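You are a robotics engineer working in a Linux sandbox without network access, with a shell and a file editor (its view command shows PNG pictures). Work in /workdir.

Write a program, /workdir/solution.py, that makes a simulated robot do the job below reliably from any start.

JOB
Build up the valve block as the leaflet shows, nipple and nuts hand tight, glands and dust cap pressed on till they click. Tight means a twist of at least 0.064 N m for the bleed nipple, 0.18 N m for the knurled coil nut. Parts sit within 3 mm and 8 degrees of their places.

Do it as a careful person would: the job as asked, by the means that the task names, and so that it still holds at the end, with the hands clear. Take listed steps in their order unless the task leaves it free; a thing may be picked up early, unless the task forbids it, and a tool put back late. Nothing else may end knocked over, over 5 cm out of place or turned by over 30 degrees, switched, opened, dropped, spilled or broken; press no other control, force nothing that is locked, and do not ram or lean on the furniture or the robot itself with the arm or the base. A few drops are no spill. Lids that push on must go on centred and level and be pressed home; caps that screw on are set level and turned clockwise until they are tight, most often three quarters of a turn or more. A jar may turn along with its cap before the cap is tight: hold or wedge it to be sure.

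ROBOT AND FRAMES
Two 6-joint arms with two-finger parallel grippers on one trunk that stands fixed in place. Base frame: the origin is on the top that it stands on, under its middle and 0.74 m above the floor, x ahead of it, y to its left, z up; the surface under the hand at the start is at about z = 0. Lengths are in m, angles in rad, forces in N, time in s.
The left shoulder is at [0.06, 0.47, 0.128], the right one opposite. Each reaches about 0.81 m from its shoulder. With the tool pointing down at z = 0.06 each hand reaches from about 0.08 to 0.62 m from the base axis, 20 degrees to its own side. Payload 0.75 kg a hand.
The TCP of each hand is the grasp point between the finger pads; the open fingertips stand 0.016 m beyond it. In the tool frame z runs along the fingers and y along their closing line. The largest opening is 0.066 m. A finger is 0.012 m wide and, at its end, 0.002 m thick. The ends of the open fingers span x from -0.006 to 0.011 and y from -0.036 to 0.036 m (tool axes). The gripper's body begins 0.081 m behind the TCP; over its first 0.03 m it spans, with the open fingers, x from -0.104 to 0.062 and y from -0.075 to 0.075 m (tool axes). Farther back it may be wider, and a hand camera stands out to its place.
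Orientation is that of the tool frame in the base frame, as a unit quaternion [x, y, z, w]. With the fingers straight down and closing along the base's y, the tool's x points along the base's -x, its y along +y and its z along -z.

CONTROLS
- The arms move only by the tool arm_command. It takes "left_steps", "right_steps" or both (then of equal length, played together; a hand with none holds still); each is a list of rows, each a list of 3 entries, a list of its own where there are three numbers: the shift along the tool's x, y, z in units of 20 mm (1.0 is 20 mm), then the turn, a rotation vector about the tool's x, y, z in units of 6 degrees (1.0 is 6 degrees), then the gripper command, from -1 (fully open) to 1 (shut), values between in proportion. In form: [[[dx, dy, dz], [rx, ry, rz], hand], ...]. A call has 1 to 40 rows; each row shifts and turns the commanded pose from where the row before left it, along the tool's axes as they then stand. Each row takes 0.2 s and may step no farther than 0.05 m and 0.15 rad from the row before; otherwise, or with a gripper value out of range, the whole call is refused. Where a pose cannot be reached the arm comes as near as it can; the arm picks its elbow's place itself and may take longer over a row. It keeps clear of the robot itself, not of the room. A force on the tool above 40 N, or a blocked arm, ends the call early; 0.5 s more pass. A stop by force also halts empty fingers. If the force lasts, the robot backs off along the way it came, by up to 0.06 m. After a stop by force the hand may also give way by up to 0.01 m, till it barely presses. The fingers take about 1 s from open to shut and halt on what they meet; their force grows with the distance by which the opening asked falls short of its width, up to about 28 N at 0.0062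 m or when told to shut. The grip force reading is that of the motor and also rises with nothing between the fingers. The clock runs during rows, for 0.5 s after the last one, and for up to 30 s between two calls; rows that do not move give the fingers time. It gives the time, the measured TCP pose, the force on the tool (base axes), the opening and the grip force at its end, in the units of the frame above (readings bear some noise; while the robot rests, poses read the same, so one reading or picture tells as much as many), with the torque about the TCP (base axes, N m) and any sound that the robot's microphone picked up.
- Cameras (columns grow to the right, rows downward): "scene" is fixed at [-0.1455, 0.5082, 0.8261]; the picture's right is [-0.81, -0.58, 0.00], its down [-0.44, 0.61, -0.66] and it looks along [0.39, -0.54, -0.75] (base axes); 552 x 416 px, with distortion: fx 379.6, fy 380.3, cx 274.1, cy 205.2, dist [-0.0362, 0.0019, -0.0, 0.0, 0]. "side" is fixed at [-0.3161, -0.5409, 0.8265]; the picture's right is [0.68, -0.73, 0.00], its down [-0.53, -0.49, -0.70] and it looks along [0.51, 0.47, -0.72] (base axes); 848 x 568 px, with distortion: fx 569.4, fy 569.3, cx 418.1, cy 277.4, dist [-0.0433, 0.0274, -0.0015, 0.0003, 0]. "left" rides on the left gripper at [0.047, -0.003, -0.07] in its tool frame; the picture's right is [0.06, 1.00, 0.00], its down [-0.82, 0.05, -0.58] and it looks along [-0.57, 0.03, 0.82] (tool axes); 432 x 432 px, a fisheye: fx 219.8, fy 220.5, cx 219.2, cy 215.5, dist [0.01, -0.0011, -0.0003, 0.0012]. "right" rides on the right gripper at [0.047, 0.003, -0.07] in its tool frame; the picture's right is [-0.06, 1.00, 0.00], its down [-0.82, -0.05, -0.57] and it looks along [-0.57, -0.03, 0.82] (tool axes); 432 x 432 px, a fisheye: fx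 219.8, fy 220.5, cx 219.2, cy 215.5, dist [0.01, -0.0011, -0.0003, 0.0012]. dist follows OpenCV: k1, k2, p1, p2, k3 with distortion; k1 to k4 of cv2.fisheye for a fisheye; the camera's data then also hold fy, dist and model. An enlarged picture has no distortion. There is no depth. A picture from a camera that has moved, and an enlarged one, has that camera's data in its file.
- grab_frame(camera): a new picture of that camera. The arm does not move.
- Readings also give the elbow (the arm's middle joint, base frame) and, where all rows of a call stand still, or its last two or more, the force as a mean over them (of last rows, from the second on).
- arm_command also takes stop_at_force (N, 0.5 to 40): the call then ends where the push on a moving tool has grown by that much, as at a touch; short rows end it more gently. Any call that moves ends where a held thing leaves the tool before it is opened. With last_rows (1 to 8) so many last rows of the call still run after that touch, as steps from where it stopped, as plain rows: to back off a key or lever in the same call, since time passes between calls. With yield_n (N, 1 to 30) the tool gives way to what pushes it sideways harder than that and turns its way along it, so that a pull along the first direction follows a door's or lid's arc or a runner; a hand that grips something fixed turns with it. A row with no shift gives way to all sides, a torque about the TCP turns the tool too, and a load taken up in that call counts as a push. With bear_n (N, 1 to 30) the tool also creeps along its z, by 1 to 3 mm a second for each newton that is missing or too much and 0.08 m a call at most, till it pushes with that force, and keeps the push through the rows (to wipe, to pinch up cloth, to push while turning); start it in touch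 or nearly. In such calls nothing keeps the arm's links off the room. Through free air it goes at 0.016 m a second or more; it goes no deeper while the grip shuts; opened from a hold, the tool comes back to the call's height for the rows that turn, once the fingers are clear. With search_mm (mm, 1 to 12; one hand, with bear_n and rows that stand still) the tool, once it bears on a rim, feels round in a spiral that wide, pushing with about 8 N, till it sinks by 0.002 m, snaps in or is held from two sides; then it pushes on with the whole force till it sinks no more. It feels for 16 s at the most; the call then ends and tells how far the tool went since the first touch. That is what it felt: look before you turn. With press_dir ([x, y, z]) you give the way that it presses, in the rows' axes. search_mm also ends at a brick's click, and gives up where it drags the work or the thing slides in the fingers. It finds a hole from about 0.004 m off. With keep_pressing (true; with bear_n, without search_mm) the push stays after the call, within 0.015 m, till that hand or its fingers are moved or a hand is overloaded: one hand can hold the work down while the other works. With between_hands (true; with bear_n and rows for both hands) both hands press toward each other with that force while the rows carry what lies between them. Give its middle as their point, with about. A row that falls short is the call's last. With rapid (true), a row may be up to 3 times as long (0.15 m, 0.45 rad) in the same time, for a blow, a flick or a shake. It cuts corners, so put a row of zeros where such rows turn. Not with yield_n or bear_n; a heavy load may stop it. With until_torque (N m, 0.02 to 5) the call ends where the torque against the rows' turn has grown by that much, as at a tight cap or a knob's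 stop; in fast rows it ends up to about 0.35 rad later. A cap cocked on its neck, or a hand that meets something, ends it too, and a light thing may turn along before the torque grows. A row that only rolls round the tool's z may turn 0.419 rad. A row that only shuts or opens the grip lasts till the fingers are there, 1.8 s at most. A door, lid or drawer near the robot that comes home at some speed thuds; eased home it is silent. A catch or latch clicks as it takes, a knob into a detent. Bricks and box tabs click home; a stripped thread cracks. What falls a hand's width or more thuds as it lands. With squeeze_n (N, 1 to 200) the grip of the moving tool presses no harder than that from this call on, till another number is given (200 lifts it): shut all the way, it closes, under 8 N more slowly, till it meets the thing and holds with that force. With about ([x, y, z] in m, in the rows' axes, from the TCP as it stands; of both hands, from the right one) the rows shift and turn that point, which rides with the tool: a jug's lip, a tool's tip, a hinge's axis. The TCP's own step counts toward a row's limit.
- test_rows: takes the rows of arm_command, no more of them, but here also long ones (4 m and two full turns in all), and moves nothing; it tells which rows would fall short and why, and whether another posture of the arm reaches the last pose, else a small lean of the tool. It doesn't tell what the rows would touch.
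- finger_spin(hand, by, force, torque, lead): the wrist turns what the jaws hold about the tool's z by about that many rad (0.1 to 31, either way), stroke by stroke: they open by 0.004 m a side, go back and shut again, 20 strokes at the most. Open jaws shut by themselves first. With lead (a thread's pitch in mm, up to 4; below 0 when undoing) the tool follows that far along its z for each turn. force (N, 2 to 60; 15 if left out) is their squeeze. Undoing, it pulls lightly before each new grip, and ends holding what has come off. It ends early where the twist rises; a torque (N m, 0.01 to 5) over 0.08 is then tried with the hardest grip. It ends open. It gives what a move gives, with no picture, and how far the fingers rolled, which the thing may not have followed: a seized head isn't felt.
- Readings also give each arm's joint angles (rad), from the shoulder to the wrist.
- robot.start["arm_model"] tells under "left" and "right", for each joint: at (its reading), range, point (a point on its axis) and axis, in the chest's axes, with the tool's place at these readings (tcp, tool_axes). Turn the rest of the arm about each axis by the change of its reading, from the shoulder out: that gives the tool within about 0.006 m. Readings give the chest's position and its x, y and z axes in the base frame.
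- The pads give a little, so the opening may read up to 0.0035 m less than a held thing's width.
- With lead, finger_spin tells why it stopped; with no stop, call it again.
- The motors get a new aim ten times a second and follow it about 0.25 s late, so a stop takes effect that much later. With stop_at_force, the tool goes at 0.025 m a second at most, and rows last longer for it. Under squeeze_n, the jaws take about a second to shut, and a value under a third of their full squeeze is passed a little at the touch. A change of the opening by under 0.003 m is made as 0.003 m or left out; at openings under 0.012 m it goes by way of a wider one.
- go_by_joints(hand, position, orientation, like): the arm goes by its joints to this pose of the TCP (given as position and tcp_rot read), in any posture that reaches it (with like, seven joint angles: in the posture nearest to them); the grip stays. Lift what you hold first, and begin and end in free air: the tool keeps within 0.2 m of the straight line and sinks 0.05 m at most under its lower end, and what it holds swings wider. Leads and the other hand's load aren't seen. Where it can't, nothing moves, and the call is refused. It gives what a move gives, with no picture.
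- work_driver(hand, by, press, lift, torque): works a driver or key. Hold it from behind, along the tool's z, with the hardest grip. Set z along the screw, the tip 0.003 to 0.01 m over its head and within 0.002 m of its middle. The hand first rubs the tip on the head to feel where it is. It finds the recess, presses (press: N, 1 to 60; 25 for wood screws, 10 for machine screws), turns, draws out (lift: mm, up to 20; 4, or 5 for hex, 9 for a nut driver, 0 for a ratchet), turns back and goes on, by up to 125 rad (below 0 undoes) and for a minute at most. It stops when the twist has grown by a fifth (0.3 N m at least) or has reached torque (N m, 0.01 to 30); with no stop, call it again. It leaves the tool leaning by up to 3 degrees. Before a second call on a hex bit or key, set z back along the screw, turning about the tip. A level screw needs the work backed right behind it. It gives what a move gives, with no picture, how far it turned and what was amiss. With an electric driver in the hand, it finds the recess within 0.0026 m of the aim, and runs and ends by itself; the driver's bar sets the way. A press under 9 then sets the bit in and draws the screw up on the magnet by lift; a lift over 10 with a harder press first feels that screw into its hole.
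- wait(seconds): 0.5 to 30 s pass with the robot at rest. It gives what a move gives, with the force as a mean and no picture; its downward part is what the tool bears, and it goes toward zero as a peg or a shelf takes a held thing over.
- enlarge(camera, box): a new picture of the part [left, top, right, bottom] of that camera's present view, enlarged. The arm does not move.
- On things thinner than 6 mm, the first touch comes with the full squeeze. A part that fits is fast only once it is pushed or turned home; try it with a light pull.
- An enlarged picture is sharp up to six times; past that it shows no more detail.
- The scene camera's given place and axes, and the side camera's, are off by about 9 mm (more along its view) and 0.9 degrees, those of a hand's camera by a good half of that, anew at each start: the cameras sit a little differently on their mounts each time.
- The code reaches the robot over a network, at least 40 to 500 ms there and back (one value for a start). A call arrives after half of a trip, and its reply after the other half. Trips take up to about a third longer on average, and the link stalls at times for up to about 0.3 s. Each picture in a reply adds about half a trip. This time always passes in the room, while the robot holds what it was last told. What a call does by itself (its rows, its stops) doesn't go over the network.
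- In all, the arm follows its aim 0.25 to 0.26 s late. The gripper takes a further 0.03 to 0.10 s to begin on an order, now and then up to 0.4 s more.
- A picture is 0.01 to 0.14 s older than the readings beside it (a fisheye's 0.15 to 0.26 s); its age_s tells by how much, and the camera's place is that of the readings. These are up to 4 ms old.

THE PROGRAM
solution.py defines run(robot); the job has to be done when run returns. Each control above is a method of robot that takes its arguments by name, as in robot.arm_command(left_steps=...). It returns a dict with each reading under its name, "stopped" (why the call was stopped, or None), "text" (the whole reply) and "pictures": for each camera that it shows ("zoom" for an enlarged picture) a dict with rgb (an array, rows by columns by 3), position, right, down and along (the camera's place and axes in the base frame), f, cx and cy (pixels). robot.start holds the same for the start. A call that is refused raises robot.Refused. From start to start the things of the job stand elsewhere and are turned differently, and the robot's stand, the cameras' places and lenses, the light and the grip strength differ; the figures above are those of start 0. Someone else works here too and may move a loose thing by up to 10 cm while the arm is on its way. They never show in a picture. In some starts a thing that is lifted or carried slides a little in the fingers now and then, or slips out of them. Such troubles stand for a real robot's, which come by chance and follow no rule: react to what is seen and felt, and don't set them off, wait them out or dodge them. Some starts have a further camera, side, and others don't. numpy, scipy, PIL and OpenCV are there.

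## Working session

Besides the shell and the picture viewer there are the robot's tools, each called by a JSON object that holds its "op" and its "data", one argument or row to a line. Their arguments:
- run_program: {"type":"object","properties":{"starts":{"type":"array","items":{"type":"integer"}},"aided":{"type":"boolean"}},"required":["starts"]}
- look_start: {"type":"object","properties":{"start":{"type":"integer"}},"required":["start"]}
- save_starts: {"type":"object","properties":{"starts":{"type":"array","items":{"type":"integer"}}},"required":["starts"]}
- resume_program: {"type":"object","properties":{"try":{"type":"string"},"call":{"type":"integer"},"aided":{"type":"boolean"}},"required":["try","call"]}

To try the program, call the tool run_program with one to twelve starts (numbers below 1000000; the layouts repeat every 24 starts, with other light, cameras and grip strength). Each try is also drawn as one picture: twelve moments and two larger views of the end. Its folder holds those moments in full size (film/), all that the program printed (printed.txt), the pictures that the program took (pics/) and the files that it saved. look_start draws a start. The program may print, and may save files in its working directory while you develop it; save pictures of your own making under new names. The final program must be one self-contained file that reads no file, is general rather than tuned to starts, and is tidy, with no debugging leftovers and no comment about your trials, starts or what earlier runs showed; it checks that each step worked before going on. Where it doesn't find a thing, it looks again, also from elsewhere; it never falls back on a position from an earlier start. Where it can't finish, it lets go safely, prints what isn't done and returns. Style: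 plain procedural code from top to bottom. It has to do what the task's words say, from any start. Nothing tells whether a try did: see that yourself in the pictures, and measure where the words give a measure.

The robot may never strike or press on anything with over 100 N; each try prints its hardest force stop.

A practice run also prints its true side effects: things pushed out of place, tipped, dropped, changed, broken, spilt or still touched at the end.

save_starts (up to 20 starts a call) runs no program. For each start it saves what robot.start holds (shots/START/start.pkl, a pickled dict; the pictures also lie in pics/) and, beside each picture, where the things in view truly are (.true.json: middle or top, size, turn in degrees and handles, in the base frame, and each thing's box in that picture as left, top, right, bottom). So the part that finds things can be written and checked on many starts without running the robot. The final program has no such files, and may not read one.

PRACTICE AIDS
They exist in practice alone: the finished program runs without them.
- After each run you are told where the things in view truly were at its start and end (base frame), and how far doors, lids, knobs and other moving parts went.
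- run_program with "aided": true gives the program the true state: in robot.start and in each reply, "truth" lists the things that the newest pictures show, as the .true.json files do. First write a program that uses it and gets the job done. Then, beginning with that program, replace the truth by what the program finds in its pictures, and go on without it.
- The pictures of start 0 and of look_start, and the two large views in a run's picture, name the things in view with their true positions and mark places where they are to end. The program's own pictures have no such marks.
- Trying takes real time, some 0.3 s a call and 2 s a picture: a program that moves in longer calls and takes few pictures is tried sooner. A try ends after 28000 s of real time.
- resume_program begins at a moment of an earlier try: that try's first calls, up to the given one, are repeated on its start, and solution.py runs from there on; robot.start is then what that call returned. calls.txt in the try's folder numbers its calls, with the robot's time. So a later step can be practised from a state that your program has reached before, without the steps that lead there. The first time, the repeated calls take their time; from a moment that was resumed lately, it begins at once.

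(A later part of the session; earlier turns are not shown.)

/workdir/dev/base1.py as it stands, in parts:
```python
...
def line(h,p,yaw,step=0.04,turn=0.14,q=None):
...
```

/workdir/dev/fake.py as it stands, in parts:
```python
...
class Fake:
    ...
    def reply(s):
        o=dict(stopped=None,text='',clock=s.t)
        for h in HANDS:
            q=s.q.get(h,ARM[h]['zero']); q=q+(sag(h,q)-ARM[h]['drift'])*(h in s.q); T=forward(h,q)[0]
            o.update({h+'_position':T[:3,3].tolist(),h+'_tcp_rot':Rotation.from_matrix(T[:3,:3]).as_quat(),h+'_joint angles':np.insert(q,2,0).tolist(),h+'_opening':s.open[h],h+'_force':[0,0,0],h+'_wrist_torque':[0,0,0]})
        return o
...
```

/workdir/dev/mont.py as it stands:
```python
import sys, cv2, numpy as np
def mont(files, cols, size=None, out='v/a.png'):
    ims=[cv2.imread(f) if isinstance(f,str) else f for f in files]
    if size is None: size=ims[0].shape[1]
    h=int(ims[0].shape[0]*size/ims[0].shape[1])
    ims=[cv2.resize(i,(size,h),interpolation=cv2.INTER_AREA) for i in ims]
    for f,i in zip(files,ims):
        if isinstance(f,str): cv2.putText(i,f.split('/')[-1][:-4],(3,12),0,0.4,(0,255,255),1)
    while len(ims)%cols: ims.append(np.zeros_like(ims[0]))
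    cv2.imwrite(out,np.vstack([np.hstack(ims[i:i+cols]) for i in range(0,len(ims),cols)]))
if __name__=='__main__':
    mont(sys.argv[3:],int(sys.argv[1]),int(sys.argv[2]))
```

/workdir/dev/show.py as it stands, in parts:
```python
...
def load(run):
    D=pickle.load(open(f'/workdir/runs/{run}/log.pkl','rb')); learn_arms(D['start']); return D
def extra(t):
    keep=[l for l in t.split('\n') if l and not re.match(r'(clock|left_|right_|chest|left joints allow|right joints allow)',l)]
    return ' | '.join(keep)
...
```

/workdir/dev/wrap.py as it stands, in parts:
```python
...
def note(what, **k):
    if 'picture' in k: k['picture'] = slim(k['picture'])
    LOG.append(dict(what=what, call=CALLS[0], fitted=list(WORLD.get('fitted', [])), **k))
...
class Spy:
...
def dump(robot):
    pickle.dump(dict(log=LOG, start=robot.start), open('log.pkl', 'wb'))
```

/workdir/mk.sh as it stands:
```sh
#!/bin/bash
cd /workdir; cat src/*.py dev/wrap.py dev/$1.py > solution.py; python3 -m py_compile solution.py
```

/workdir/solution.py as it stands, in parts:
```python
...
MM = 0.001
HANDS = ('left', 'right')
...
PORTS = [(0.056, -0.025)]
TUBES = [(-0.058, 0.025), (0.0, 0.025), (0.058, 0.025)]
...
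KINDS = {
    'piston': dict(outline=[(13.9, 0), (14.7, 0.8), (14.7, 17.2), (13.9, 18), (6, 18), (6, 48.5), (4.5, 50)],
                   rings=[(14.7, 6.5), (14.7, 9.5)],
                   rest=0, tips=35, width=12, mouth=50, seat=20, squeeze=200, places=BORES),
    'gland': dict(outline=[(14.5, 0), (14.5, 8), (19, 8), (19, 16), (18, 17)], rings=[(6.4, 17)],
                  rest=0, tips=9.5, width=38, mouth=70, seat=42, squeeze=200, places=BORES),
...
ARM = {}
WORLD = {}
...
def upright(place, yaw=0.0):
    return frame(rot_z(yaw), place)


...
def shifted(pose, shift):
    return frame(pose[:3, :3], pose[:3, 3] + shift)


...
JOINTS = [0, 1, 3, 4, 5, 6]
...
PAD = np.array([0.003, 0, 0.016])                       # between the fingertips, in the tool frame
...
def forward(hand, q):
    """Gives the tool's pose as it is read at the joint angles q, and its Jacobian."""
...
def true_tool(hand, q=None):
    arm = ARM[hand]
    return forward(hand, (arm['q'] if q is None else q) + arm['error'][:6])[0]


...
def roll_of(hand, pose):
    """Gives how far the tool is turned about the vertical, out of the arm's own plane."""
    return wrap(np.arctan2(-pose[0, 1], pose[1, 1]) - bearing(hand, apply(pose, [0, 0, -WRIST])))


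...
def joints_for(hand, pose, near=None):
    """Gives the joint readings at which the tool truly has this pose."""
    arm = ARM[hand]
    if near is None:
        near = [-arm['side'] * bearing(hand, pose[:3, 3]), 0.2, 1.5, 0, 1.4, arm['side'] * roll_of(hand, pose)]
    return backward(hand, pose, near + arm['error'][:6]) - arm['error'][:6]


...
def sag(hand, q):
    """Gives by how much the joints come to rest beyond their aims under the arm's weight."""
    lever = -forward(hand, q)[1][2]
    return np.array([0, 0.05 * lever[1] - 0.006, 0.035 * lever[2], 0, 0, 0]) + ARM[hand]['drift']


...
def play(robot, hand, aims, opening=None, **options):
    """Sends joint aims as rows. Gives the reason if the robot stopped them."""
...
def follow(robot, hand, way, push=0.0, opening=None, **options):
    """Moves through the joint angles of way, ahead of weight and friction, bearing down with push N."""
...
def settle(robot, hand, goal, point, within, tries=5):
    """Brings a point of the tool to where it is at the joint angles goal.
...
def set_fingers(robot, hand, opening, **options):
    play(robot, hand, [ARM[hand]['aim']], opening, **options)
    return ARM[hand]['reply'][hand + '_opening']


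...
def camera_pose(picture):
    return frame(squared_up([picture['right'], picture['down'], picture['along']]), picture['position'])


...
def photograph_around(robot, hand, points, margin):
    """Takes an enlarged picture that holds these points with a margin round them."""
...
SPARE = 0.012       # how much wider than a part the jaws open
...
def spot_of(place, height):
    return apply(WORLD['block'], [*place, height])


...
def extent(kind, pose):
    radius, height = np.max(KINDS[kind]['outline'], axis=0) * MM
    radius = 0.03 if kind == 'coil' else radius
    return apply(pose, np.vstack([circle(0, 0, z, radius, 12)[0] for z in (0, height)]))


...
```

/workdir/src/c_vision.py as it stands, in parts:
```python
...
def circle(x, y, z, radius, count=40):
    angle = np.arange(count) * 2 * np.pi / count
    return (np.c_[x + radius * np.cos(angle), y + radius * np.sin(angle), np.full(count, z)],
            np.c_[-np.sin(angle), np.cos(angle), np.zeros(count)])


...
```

View /workdir/v/a.png

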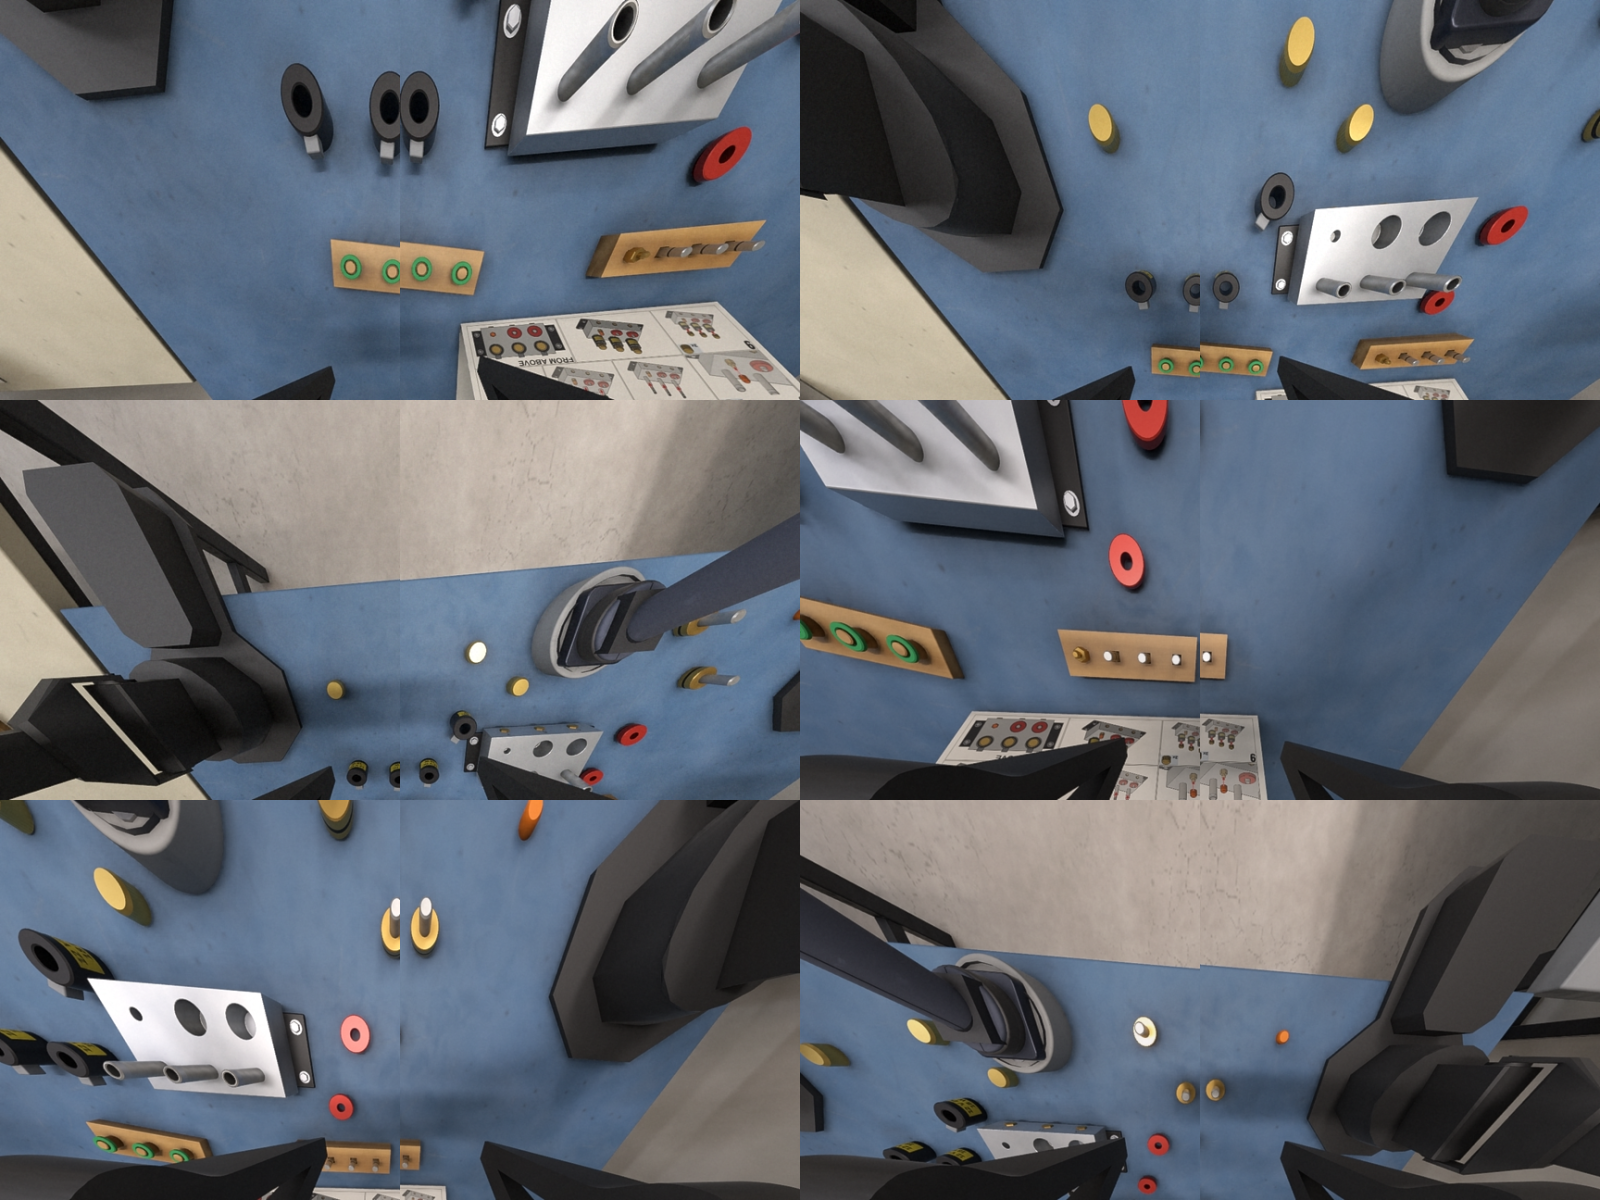

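```bash
cd /workdir && cat > t28.py <<'E'
import json,glob,numpy as np,cv2
img=np.full((520,1000,3),255,np.uint8)
col={'piston':(0,160,200),'piston gland':(0,0,255),'bleed nipple':(255,0,255),'dust cap':(0,128,255),'valve plunger':(128,128,128),'coil seal':(0,180,0),'solenoid coil':(0,0,0),'knurled coil nut':(200,100,0)}
P={}
def px(x,y): return (int(500-y*1000),int(420-x*1000))
for n in range(14):
    for f in glob.glob(f'shots/{n}/pics/*.true.json'):
        d=json.load(open(f)); d=d if isinstance(d,list) else d['things']
        for t in d:
            c=t.get('centre') or t.get('top')
            P.setdefault(t['name'],set()).add((n,round(c[0],3),round(c[1],3)))
for k,v in P.items():
    a=np.array(list(v)); print(k,len(a),a[:,1].min(),a[:,1].max(),abs(a[:,2]).min(),abs(a[:,2]).max())
    for n,x,y in v: cv2.circle(img,px(x,y),4,col.get(k,(255,255,0)),-1)
for y in (.47,-.47): cv2.circle(img,px(.06,y),100,(0,0,0),1)
cv2.circle(img,px(0,0),45,(0,0,0),1)
for x in np.arange(-.1,.41,.1): cv2.line(img,px(x,.5),px(x,-.5),(200,200,200),1)
for y in np.arange(-.4,.41,.1): cv2.line(img,px(-.1,y),px(.42,y),(200,200,200),1)
cv2.imwrite('v/a.png',img)
E
python3 t28.py
```

```text
piston 28 -0.019 0.314 0.044 0.308
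valve plunger 42 0.0 0.334 0.106 0.318
coil seal 42 -0.059 0.382 0.123 0.378
solenoid coil 42 0.032 0.29 0.005 0.361
piston gland 28 0.047 0.264 0.042 0.284
bleed nipple 14 -0.009 0.328 0.066 0.206
dust cap 14 -0.013 0.252 0.2 0.361
knurled coil nut 14 -0.024 0.361 0.06 0.263
```

View /workdir/v/a.png

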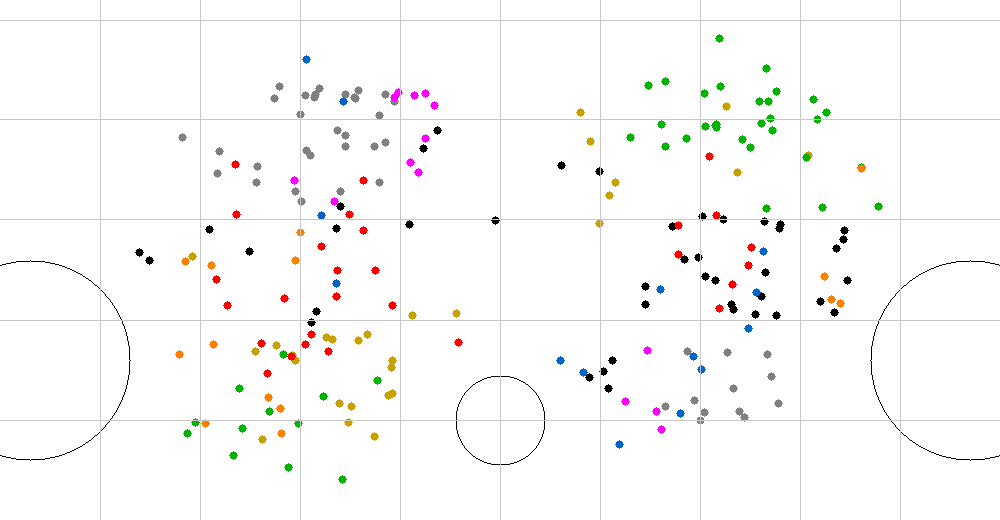

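```bash
cd /workdir && ls shots/3/pics shots/12/pics shots/5/pics shots/7/pics | grep png | tr '\n' ' '; python3 dev/mont.py 2 700 shots/3/pics/000_scene.png shots/12/pics/000_scene.png shots/5/pics/000_scene.png shots/7/pics/000_scene.png
```

```text
000_left.png 000_right.png 000_scene.png 000_side.png 000_left.png 000_right.png 000_scene.png 000_side.png 000_left.png 000_right.png 000_scene.png 000_side.png 000_left.png 000_right.png 000_scene.png 000_side.png 
```

View /workdir/v/a.png

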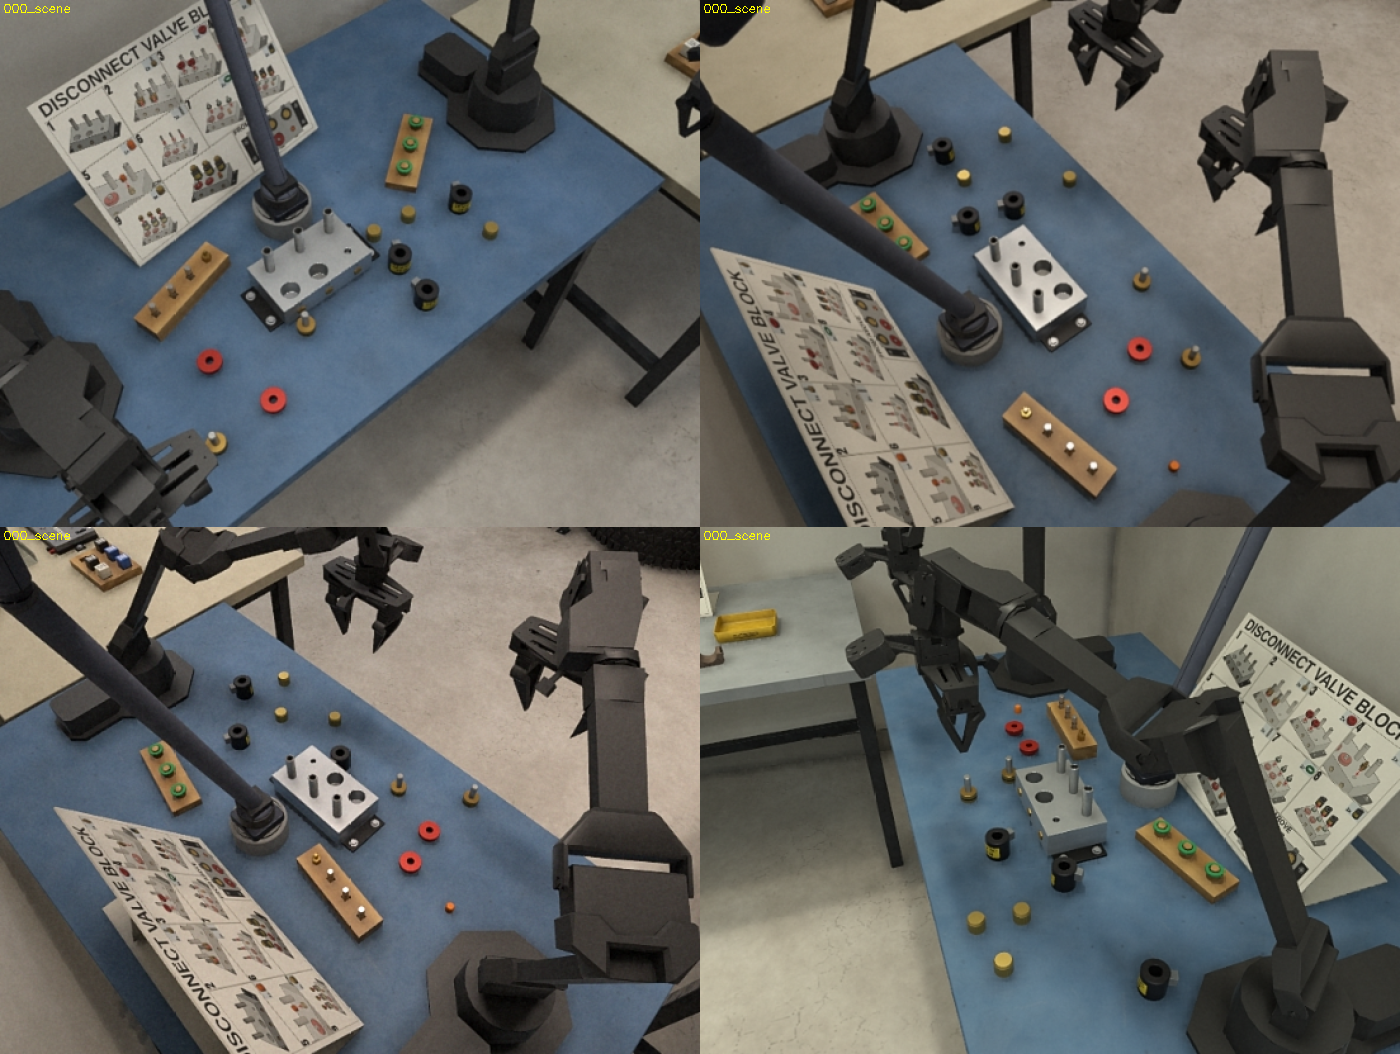

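```bash
cd /workdir && cat > dev/embed.py <<'E'
"""append checkpoints to solution.py: embed.py run:call ..."""
import pickle,sys,base64,zlib
S=[]
for a in sys.argv[1:]:
    run,call=a.split(':'); D=pickle.load(open(f'/workdir/runs/{run}/log.pkl','rb'))
    l=[l for l in D['log'] if l['what']=='state' and l['call']==int(call)][-1]
    A,W=pickle.loads(l['state'])
    for h in A:
        if 'lens' not in A[h]: A[h]['lens']={k:v for k,v in D['start']['pictures'][h].items() if k!='rgb'}
        A[h]['lens'].pop('rgb',None)
        A[h]['reply']={k:v for k,v in A[h]['reply'].items() if k not in('pictures','truth')}; A[h]['sounds']=''
    S.append((A,W,l.get('extra')))
open('/workdir/solution.py','a').write('\nSTATES=%r\n'%base64.b85encode(zlib.compress(pickle.dumps(S))))
E
cat >> dev/wrap.py <<'E'
def restore(robot):
    import base64, zlib
    S=pickle.loads(zlib.decompress(base64.b85decode(STATES)))
    def gap(s):
        if 'left_joint angles' in robot.start: return sum(np.abs(np.array(robot.start[h+'_joint angles'])[JOINTS]-s[0][h]['q']).sum() for h in HANDS)
        C=camera_pose(robot.start['pictures']['zoom']); ARM.update(s[0])
        return min(np.abs(forward(h,s[0][h]['q'])[0]@s[0][h]['mount']-C).sum() for h in HANDS)
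    A,W,X=min(S,key=gap); ARM.update(A); WORLD.update(W)
    for h in HANDS: ARM[h]['lens']['rgb']=np.zeros((432,432,3),np.uint8)
    return X
def truth_near(reply,place,name):
    c=[t for t in reply.get('truth') or [] if name in t['name'] and np.hypot(t['centre'][0]-place[0],t['centre'][1]-place[1])<.02]
    return c[0] if c else None
E
cat > dev/exp2.py <<'E'
def turned(pose,centre,angle): return upright(centre,angle)@upright(-np.asarray(centre))@pose
def run(robot):
    robot=Spy(robot); restore(robot); hand=WORLD['busy']; arm=ARM[hand]
    kind,place=('nut',TUBES[1]) if hand=='right' else ('nipple',PORTS[0])
    centre=spot_of(place,0); nominal=[true_tool(hand)]; pitch=(1.5 if kind=='nut' else 1.)*MM/2/np.pi
    def rec(tag):
        r=arm['reply']; t=truth_near(r,centre,kind); c=truth_near(r,centre,'solenoid')
        note('rec',tag=tag,roll=roll_of(hand,true_tool(hand)),lag=(arm['aim']-arm['q'])[5],tz=r[hand+'_wrist_torque'][2],F=r[hand+'_force'],op=r[hand+'_opening'],ff=r[hand+'_finger_force'],z=true_tool(hand)[2,3],truth=t,coil=c,text=r['text'],clock=r['clock'])
    def turn(angle,n,push,sink=True,tag='turn'):
        q=arm['q']; way=[]
        for i in range(n):
            nominal[0]=shifted(turned(nominal[0],centre,angle/n),[0,0,pitch*angle/n*sink]); q=joints_for(hand,nominal[0],q); way.append(q)
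        follow(robot,hand,way,push); rec(tag)
    try:
        if kind=='nipple': photograph_around(robot,hand,extent(kind,upright(spot_of(place,.047))),.015)
        w=KINDS[kind]['width']*MM; sq=8 if kind=='nut' else 5
        set_fingers(robot,hand,0,squeeze_n=sq); rec('grip')
        stuck=0
        for stroke in range(9):
            while roll_of(hand,nominal[0])>-1.9 and stuck<2:
                turn(-.52,4,2)
                stuck+=abs((arm['aim']-arm['q'])[5])>(.016 if kind=='nut' else .012) or kind=='nipple' and arm['reply'][hand+'_opening']>.0148
            nominal[0][2,3]=true_tool(hand)[2,3]
            play(robot,hand,[arm['q']-sag(hand,arm['q'])]); set_fingers(robot,hand,w+SPARE); rec('open')
            back=np.pi/3*int((2.4-roll_of(hand,nominal[0]))/(np.pi/3))
            turn(back,int(back/.13)+1,0,False,'back')
            settle(robot,hand,joints_for(hand,nominal[0],arm['q']),PAD,.002,1)
            set_fingers(robot,hand,0,squeeze_n=sq if stuck<2 else 200); rec('grip')
            if stuck>=2: break
        for i in range(70):
            turn(-.008 if i<20 else -.02 if i<45 else -.06,1,0,False,'stair')
            if 'crack' in arm['reply']['text']: break
        set_fingers(robot,hand,w+SPARE); rec('open')
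    except Exception: traceback.print_exc()
    finally: dump(robot)
E
./mk.sh exp2 && python3 dev/embed.py 008_start4:166 008_start6:87 && grep -n "^16[4-7]\|^ *16[4-7]" runs/008_start4/calls.txt | cut -c1-150; head -3 runs/008_start4/calls.txt | cut -c1-150
```

```text
164:164 276.3 s arm_command
165:165 278.3 s arm_command
166:166 278.4 s enlarge
167:167 339.8 s finger_spin
1 0.8 s go_by_joints
2 1.6 s go_by_joints
3 4.6 s arm_command
```

{"op": "resume_program", "data": {
  "try": "008_start4",
  "call": 166,
  "aided": true
}}

```text
start 4: the program ran to its end; ended at 497 s after 156 calls; force stops 0; side effects: none; picture: runs/009_start4/film.png
truly, at the start (base frame, m): piston middle [0.107, 0.044, 0.025], turned -113.0 degrees; piston middle [-0.016, 0.126, 0.025], turned -119.0 degrees; valve plunger middle [0.219, 0.199, 0.035], turned -76.0 degrees; coil seal middle [0.296, -0.161, 0.033], turned -93.0 degrees; solenoid coil middle [0.163, -0.198, 0.02], turned -114.0 degrees; valve plunger middle [0.229, 0.16, 0.035], turned -76.0 degrees; coil seal middle [0.293, -0.216, 0.033], turned -93.0 degrees; solenoid coil middle [0.148, -0.265, 0.02], turned -85.0 degrees; valve plunger middle [0.238, 0.121, 0.035], turned -76.0 degrees; coil seal middle [0.29, -0.272, 0.033], turned -93.0 degrees; solenoid coil middle [0.172, -0.336, 0.02], turned -102.0 degrees; piston gland middle [0.069, 0.172, 0.009], turned -87.0 degrees; piston gland middle [0.077, 0.239, 0.009], turned -88.0 degrees; bleed nipple middle [0.248, 0.082, 0.037], turned -76.0 degrees; dust cap middle [0.023, 0.232, 0.008], turned -80.0 degrees; knurled coil nut middle [0.092, -0.248, 0.011], turned -85.0 degrees
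truly, at the end (base frame, m): piston middle [0.107, 0.044, 0.025], turned -113.0 degrees; piston middle [-0.016, 0.126, 0.025], turned -119.0 degrees; valve plunger middle [0.219, 0.199, 0.035], turned -76.0 degrees; coil seal middle [0.2, -0.015, 0.052], turned -83.0 degrees; solenoid coil middle [0.205, -0.015, 0.075], turned -96.0 degrees; valve plunger middle [0.229, 0.16, 0.035], turned -76.0 degrees; coil seal middle [0.293, -0.216, 0.033], turned -93.0 degrees; solenoid coil middle [0.148, -0.265, 0.02], turned -85.0 degrees; valve plunger middle [0.2, -0.015, 0.089], turned -76.0 degrees; coil seal middle [0.29, -0.272, 0.033], turned -93.0 degrees; solenoid coil middle [0.172, -0.336, 0.02], turned -102.0 degrees; piston gland middle [0.069, 0.172, 0.009], turned -87.0 degrees; piston gland middle [0.077, 0.239, 0.009], turned -88.0 degrees; bleed nipple middle [0.248, 0.082, 0.037], turned -76.0 degrees; dust cap middle [0.023, 0.232, 0.008], turned -80.0 degrees; knurled coil nut middle [0.2, -0.015, 0.106], turned 19.0 degrees
```

{"op": "resume_program", "data": {
  "try": "008_start6",
  "call": 87,
  "aided": true
}}

```text
start 6: the program ran to its end; ended at 258 s after 82 calls; force stops 0; side effects: none; picture: runs/010_start6/film.png
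truly, at the start (base frame, m): piston middle [-0.002, 0.152, 0.025], turned -97.0 degrees; piston middle [0.065, 0.208, 0.025], turned -110.0 degrees; valve plunger middle [0.325, 0.195, 0.035], turned -89.0 degrees; coil seal middle [0.335, -0.148, 0.033], turned -99.0 degrees; solenoid coil middle [0.116, -0.145, 0.02], turned -126.0 degrees; valve plunger middle [0.326, 0.155, 0.035], turned -89.0 degrees; coil seal middle [0.327, -0.204, 0.033], turned -99.0 degrees; solenoid coil middle [0.204, -0.202, 0.02], turned -99.0 degrees; valve plunger middle [0.326, 0.115, 0.035], turned -89.0 degrees; coil seal middle [0.319, -0.259, 0.033], turned -99.0 degrees; solenoid coil middle [0.196, -0.28, 0.02], turned -89.0 degrees; piston gland middle [0.24, 0.137, 0.009], turned -56.0 degrees; piston gland middle [0.15, 0.163, 0.009], turned -60.0 degrees; bleed nipple middle [0.327, 0.075, 0.037], turned -89.0 degrees; dust cap middle [-0.003, 0.295, 0.008], turned -86.0 degrees; knurled coil nut middle [0.06, -0.06, 0.011], turned -75.0 degrees
truly, at the end (base frame, m): piston middle [-0.002, 0.152, 0.025], turned -97.0 degrees; piston middle [0.065, 0.208, 0.025], turned -110.0 degrees; valve plunger middle [0.325, 0.195, 0.035], turned -89.0 degrees; coil seal middle [0.335, -0.148, 0.033], turned -99.0 degrees; solenoid coil middle [0.116, -0.145, 0.02], turned -126.0 degrees; valve plunger middle [0.326, 0.155, 0.035], turned -89.0 degrees; coil seal middle [0.327, -0.204, 0.033], turned -99.0 degrees; solenoid coil middle [0.204, -0.202, 0.02], turned -99.0 degrees; valve plunger middle [0.326, 0.115, 0.035], turned -89.0 degrees; coil seal middle [0.319, -0.259, 0.033], turned -99.0 degrees; solenoid coil middle [0.196, -0.28, 0.02], turned -89.0 degrees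; piston gland middle [0.24, 0.137, 0.009], turned -56.0 degrees; piston gland middle [0.15, 0.163, 0.009], turned -60.0 degrees; bleed nipple middle [0.15, -0.071, 0.062], turned 58.0 degrees; dust cap middle [-0.003, 0.295, 0.008], turned -86.0 degrees; knurled coil nut middle [0.06, -0.06, 0.011], turned -75.0 degrees
```

```bash
cd /workdir && cat > dev/recs.py <<'E'
from show import *
def recs(run,a=0,b=999):
    D=pickle.load(open(f'/workdir/runs/{run}/log.pkl','rb'))
    for l in [l for l in D['log'] if l['what']=='rec'][a:b]:
        t=l['truth'] or {}; c=l['coil'] or {}
        print(l['tag'][:5],'roll %.3f lag %.0f tz %.2f Fz %.0f op %.1f/%.0f z %.1f'%(l['roll'],l['lag']*1000,l['tz'],l['F'][2],l['op']*1000,l['ff'],l['z']*1000),'|',t.get('yaw'),t.get('foot_top_z'),t.get('tilt'),c.get('yaw',''),extra(l['text'])[:80])
if __name__=='__main__': recs(sys.argv[1],*map(int,sys.argv[2:]))
E
cat runs/009_start4/printed.txt runs/010_start6/printed.txt; python3 dev/recs.py 009_start4 | awk 'NR<12 || NR>45'
```

```text
grip roll 0.832 lag -2 tz 0.02 Fz 10 op 24.8/8 z 118.9 | -134.0 [0.1, 0.122] 0 -89.0 
turn roll 0.318 lag 10 tz 0.02 Fz 4 op 24.8/9 z 118.6 | -164.0 [0.1, 0.122] 0 -89.0 
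turn roll -0.208 lag 6 tz 0.01 Fz -2 op 24.8/9 z 118.4 | 166.0 [0.1, 0.122] 0 -89.0 
turn roll -0.729 lag 7 tz 0.06 Fz 0 op 24.8/8 z 118.1 | 137.0 [0.1, 0.122] 0 -89.0 
turn roll -1.249 lag 7 tz 0.02 Fz -2 op 24.8/9 z 117.9 | 107.0 [0.1, 0.122] 0 -89.0 
turn roll -1.770 lag 5 tz 0.07 Fz -1 op 24.8/9 z 117.8 | 78.0 [0.1, 0.122] 0 -89.0 
turn roll -2.288 lag 4 tz 0.00 Fz -2 op 24.8/9 z 117.8 | 48.0 [0.099, 0.121] 0 -89.0 
open roll -2.286 lag -0 tz 0.01 Fz -1 op 37.7/0 z 117.8 | 48.0 [0.099, 0.121] 0 -89.0 
back roll 1.902 lag -7 tz 0.01 Fz -2 op 37.7/0 z 120.1 | 48.0 [0.099, 0.121] 0 -89.0 
grip roll 1.904 lag -3 tz -0.03 Fz -0 op 24.8/8 z 116.9 | 48.0 [0.099, 0.121] 0 -89.0 
turn roll 1.389 lag 7 tz 0.04 Fz 5 op 24.8/7 z 116.6 | 18.0 [0.099, 0.121] 0 -89.0 
turn roll 0.429 lag 4 tz 0.03 Fz 4 op 24.8/7 z 112.8 | -36.0 [0.096, 0.118] 0 -89.0 
turn roll -0.093 lag 5 tz -0.01 Fz 1 op 24.8/7 z 112.9 | -66.0 [0.096, 0.118] 0 -89.0 
turn roll -0.620 lag 0 tz 0.05 Fz 0 op 24.8/7 z 112.8 | -96.0 [0.096, 0.118] 0 -89.0 
turn roll -1.136 lag 4 tz 0.03 Fz -0 op 24.8/7 z 112.7 | -125.0 [0.096, 0.118] 0 -89.0 
turn roll -1.659 lag -0 tz 0.05 Fz 1 op 24.8/7 z 112.5 | -155.0 [0.096, 0.118] 0 -89.0 
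turn roll -2.170 lag 6 tz 0.02 Fz -0 op 24.8/8 z 112.5 | 175.0 [0.095, 0.117] 0 -89.0 
open roll -2.172 lag -5 tz -0.04 Fz -3 op 37.7/0 z 112.5 | 175.0 [0.095, 0.117] 0 -89.0 
back roll 2.013 lag -12 tz -0.02 Fz -1 op 37.7/0 z 115.9 | 175.0 [0.095, 0.117] 0 -89.0 
grip roll 2.017 lag -7 tz 0.02 Fz 0 op 24.8/7 z 114.8 | 175.0 [0.095, 0.117] 0 -89.0 
turn roll 1.501 lag 0 tz 0.02 Fz 7 op 25.2/7 z 112.9 | 144.0 [0.095, 0.117] 0 -89.0 
turn roll 0.980 lag 2 tz 0.01 Fz 6 op 24.8/8 z 112.6 | 115.0 [0.095, 0.117] 0 -89.0 
turn roll 0.456 lag 1 tz 0.01 Fz 7 op 24.8/7 z 112.4 | 85.0 [0.095, 0.117] 0 -89.0 
turn roll -0.062 lag 5 tz 0.08 Fz 4 op 24.8/7 z 112.3 | 56.0 [0.095, 0.117] 0 -89.0 
turn roll -0.583 lag 8 tz 0.07 Fz -0 op 25.2/7 z 111.9 | 49.0 [0.095, 0.117] 0 -89.0 
turn roll -1.108 lag 3 tz 0.11 Fz 1 op 24.0/6 z 111.2 | 48.0 [0.095, 0.117] 0 -89.0 
turn roll -1.625 lag 6 tz 0.16 Fz 0 op 21.1/6 z 110.9 | 46.0 [0.095, 0.117] 0 -90.0 
turn roll -2.117 lag 32 tz 0.35 Fz -4 op 19.6/7 z 111.3 | 46.0 [0.095, 0.117] 0 -90.0 
open roll -2.119 lag -6 tz -0.02 Fz -2 op 37.9/0 z 111.6 | 46.0 [0.095, 0.117] 0 -90.0 
back roll 2.045 lag -11 tz 0.01 Fz 0 op 37.9/0 z 113.3 | 46.0 [0.095, 0.117] 0 -90.0 
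grip roll 2.045 lag -8 tz -0.03 Fz -0 op 25.3/7 z 111.4 | 46.0 [0.095, 0.117] 0 -90.0 
turn roll 1.538 lag 5 tz 0.08 Fz 6 op 25.7/8 z 110.7 | 43.0 [0.095, 0.117] 0 -90.0 
turn roll 1.013 lag 3 tz 0.06 Fz 8 op 23.5/6 z 110.6 | 40.0 [0.095, 0.117] 0 -90.0 
turn roll 0.521 lag 34 tz 0.34 Fz 10 op 22.8/7 z 110.7 | 24.0 [0.095, 0.117] 0 -92.0 
open roll 0.519 lag -5 tz -0.01 Fz -0 op 37.7/0 z 110.8 | 24.0 [0.095, 0.117] 0 -92.0 
back roll 1.529 lag -14 tz -0.01 Fz -2 op 37.7/0 z 112.6 | 24.0 [0.095, 0.117] 0 -92.0 
grip roll 1.530 lag -10 tz 0.02 Fz 0 op 24.5/26 z 110.8 | 24.0 [0.095, 0.117] 0 -92.0 
stair roll 1.530 lag -2 tz 0.06 Fz 1 op 24.5/26 z 110.9 | 24.0 [0.095, 0.117] 0 -92.0 
stair roll 1.530 lag 6 tz 0.14 Fz -2 op 24.5/26 z 110.8 | 24.0 [0.095, 0.117] 0 -92.0 
stair roll 1.527 lag 11 tz 0.20 Fz -1 op 24.5/26 z 110.9 | 24.0 [0.095, 0.117] 0 -92.0 
stair roll 1.523 lag 15 tz 0.25 Fz -0 op 24.5/26 z 110.9 | 24.0 [0.095, 0.117] 0 -92.0 
stair roll 1.522 lag 22 tz 0.23 Fz 0 op 24.5/26 z 110.9 | 24.0 [0.095, 0.117] 0 -92.0 
stair roll 1.514 lag 23 tz 0.25 Fz 1 op 24.5/26 z 110.9 | 24.0 [0.095, 0.117] 0 -92.0 
stair roll 1.502 lag 18 tz 0.30 Fz -1 op 24.5/26 z 111.0 | 24.0 [0.095, 0.117] 0 -92.0 
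stair roll 1.499 lag 23 tz 0.26 Fz -1 op 24.5/26 z 111.0 | 24.0 [0.095, 0.117] 0 -92.0 
stair roll 1.493 lag 26 tz 0.30 Fz 3 op 24.5/26 z 110.9 | 24.0 [0.095, 0.117] 0 -92.0 
stair roll 1.485 lag 25 tz 0.26 Fz -2 op 24.5/26 z 111.0 | 23.0 [0.095, 0.117] 0 -92.0 
stair roll 1.481 lag 30 tz 0.29 Fz 0 op 24.5/26 z 111.0 | 23.0 [0.095, 0.117] 0 -92.0 
stair roll 1.473 lag 29 tz 0.35 Fz -0 op 24.5/26 z 111.0 | 23.0 [0.095, 0.117] 0 -92.0 
stair roll 1.459 lag 23 tz 0.32 Fz 0 op 24.5/26 z 111.0 | 23.0 [0.095, 0.117] 0 -92.0 
stair roll 1.456 lag 28 tz 0.35 Fz 0 op 24.5/26 z 111.0 | 23.0 [0.095, 0.117] 0 -93.0 
stair roll 1.450 lag 31 tz 0.39 Fz -0 op 24.5/26 z 111.0 | 23.0 [0.095, 0.117] 0 -93.0 
stair roll 1.444 lag 32 tz 0.37 Fz 0 op 24.5/26 z 110.9 | 23.0 [0.095, 0.117] 0 -93.0 
stair roll 1.437 lag 33 tz 0.35 Fz 0 op 24.5/26 z 110.9 | 23.0 [0.095, 0.117] 0 -93.0 
stair roll 1.432 lag 36 tz 0.38 Fz 0 op 24.5/26 z 110.9 | 22.0 [0.095, 0.117] 0 -93.0 
stair roll 1.420 lag 33 tz 0.39 Fz -0 op 24.5/26 z 111.0 | 22.0 [0.095, 0.117] 0 -93.0 
stair roll 1.417 lag 38 tz 0.36 Fz -0 op 24.5/26 z 111.0 | 22.0 [0.095, 0.117] 0 -93.0 
stair roll 1.401 lag 42 tz 0.46 Fz 0 op 24.5/26 z 111.0 | 22.0 [0.095, 0.117] 0 -93.0 
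stair roll 1.375 lag 36 tz 0.39 Fz -1 op 24.7/26 z 111.0 | 22.0 [0.095, 0.117] 0 -93.0 
stair roll 1.352 lag 33 tz 0.38 Fz 0 op 24.7/26 z 111.0 | 22.0 [0.095, 0.117] 0 -94.0 
stair roll 1.324 lag 25 tz 0.32 Fz -0 op 24.8/26 z 111.1 | 22.0 [0.095, 0.117] 0 -94.0 
stair roll 1.307 lag 28 tz 0.37 Fz 0 op 24.8/26 z 111.1 | 21.0 [0.095, 0.117] 0 -94.0 
stair roll 1.283 lag 24 tz 0.30 Fz -0 op 24.8/26 z 111.1 | 21.0 [0.095, 0.117] 0 -94.0 
stair roll 1.263 lag 24 tz 0.32 Fz -0 op 24.8/26 z 111.1 | 21.0 [0.095, 0.117] 0 -94.0 
stair roll 1.246 lag 28 tz 0.30 Fz 0 op 24.8/26 z 111.2 | 21.0 [0.095, 0.117] 0 -94.0 
stair roll 1.221 lag 23 tz 0.31 Fz 0 op 24.8/26 z 111.2 | 21.0 [0.095, 0.117] 0 -94.0 
stair roll 1.200 lag 21 tz 0.26 Fz -0 op 25.0/26 z 111.2 | 21.0 [0.095, 0.117] 0 -94.0 
stair roll 1.182 lag 23 tz 0.23 Fz 2 op 25.0/26 z 111.3 | 21.0 [0.095, 0.117] 0 -94.0 
stair roll 1.153 lag 14 tz 0.24 Fz 1 op 24.8/26 z 111.3 | 21.0 [0.095, 0.117] 0 -94.0 
stair roll 1.140 lag 22 tz 0.22 Fz 0 op 24.8/26 z 111.3 | 21.0 [0.095, 0.117] 0 -94.0 
stair roll 1.106 lag 8 tz 0.14 Fz 0 op 24.8/26 z 111.2 | 21.0 [0.095, 0.117] 0 -94.0 
stair roll 1.093 lag 15 tz 0.16 Fz 1 op 24.8/26 z 111.2 | 21.0 [0.095, 0.117] 0 -94.0 
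stair roll 1.072 lag 14 tz 0.18 Fz -0 op 24.8/26 z 111.2 | 21.0 [0.095, 0.117] 0 -94.0 
stair roll 1.048 lag 10 tz 0.17 Fz 0 op 24.7/26 z 111.2 | 21.0 [0.095, 0.117] 0 -94.0 
stair roll 1.029 lag 11 tz 0.13 Fz 0 op 24.7/26 z 111.2 | 21.0 [0.095, 0.117] 0 -94.0 
stair roll 1.010 lag 12 tz 0.13 Fz 4 op 24.5/26 z 111.2 | 21.0 [0.095, 0.117] 0 -94.0 
stair roll 0.989 lag 11 tz 0.12 Fz 0 op 24.5/26 z 111.2 | 21.0 [0.095, 0.117] 0 -94.0 
stair roll 0.972 lag 14 tz 0.14 Fz 0 op 24.5/26 z 111.2 | 21.0 [0.095, 0.117] 0 -94.0 
stair roll 0.953 lag 15 tz 0.21 Fz -0 op 24.5/26 z 111.2 | 21.0 [0.095, 0.117] 0 -94.0 
stair roll 0.936 lag 19 tz 0.23 Fz 0 op 24.3/25 z 111.2 | 21.0 [0.095, 0.117] 0 -94.0 
stair roll 0.926 lag 29 tz 0.29 Fz 0 op 24.1/26 z 111.2 | 21.0 [0.095, 0.117] 0 -94.0 
stair roll 0.908 lag 31 tz 0.27 Fz 0 op 24.3/26 z 111.4 | 21.0 [0.095, 0.117] 0 -94.0 
stair roll 0.859 lag 42 tz 0.38 Fz 2 op 24.5/26 z 111.4 | 21.0 [0.095, 0.117] 0 -94.0 
stair roll 0.794 lag 37 tz 0.40 Fz 4 op 24.7/26 z 111.2 | 21.0 [0.095, 0.117] 0 -94.0 
stair roll 0.731 lag 34 tz 0.36 Fz 1 op 24.7/26 z 111.3 | 20.0 [0.095, 0.117] 0 -95.0 
stair roll 0.661 lag 25 tz 0.25 Fz -0 op 24.7/26 z 111.5 | 20.0 [0.095, 0.117] 0 -95.0 
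stair roll 0.603 lag 28 tz 0.31 Fz 8 op 24.5/26 z 111.2 | 20.0 [0.095, 0.117] 0 -95.0 
stair roll 0.537 lag 22 tz 0.26 Fz 1 op 24.1/25 z 111.1 | 20.0 [0.095, 0.117] 0 -95.0 
stair roll 0.457 lag 2 tz 0.14 Fz 5 op 24.3/26 z 111.1 | 20.0 [0.095, 0.117] 0 -95.0 
stair roll 0.398 lag 3 tz 0.09 Fz 3 op 24.1/26 z 111.1 | 20.0 [0.095, 0.117] 0 -95.0 
stair roll 0.351 lag 17 tz 0.23 Fz 0 op 24.3/26 z 111.1 | 20.0 [0.095, 0.117] 0 -95.0 
stair roll 0.303 lag 29 tz 0.27 Fz -1 op 24.3/26 z 111.3 | 20.0 [0.095, 0.117] 0 -95.0 
stair roll 0.247 lag 33 tz 0.37 Fz 2 op 24.7/26 z 111.4 | 20.0 [0.095, 0.117] 0 -95.0 
stair roll 0.190 lag 36 tz 0.38 Fz -1 op 24.7/26 z 111.3 | 20.0 [0.095, 0.117] 0 -95.0 
stair roll 0.125 lag 32 tz 0.38 Fz 3 op 24.8/26 z 111.3 | 20.0 [0.095, 0.117] 0 -95.0 
stair roll 0.056 lag 24 tz 0.26 Fz 2 op 24.5/26 z 111.1 | 19.0 [0.095, 0.117] 0 -95.0 
stair roll -0.027 lag 1 tz 0.07 Fz 5 op 24.5/26 z 111.0 | 19.0 [0.095, 0.117] 0 -95.0 
stair roll -0.079 lag 10 tz 0.14 Fz 1 op 24.3/26 z 111.1 | 19.0 [0.095, 0.117] 0 -95.0 
stair roll -0.138 lag 11 tz 0.15 Fz -0 op 24.3/26 z 111.2 | 19.0 [0.095, 0.117] 0 -95.0 
stair roll -0.187 lag 22 tz 0.22 Fz 0 op 24.3/26 z 111.2 | 19.0 [0.095, 0.117] 0 -95.0 
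stair roll -0.235 lag 34 tz 0.40 Fz -0 op 24.5/26 z 110.9 | 19.0 [0.095, 0.117] 0 -95.0 
stair roll -0.298 lag 31 tz 0.38 Fz -1 op 24.7/26 z 110.9 | 19.0 [0.095, 0.117] 0 -95.0 
stair roll -0.358 lag 32 tz 0.40 Fz 0 op 24.8/26 z 111.1 | 19.0 [0.095, 0.117] 0 -95.0 
stair roll -0.415 lag 35 tz 0.42 Fz 4 op 24.8/26 z 111.1 | 19.0 [0.095, 0.117] 0 -96.0 
stair roll -0.487 lag 24 tz 0.27 Fz 1 op 24.5/26 z 111.1 | 19.0 [0.095, 0.117] 0 -96.0 
stair roll -0.547 lag 24 tz 0.31 Fz -0 op 24.1/26 z 111.0 | 19.0 [0.095, 0.117] 0 -96.0 
stair roll -0.601 lag 30 tz 0.30 Fz 0 op 24.0/26 z 111.1 | 19.0 [0.095, 0.117] 0 -96.0 
open roll -0.639 lag -9 tz 0.05 Fz -2 op 38.1/0 z 111.3 | 19.0 [0.095, 0.117] 0 -96.0 
```

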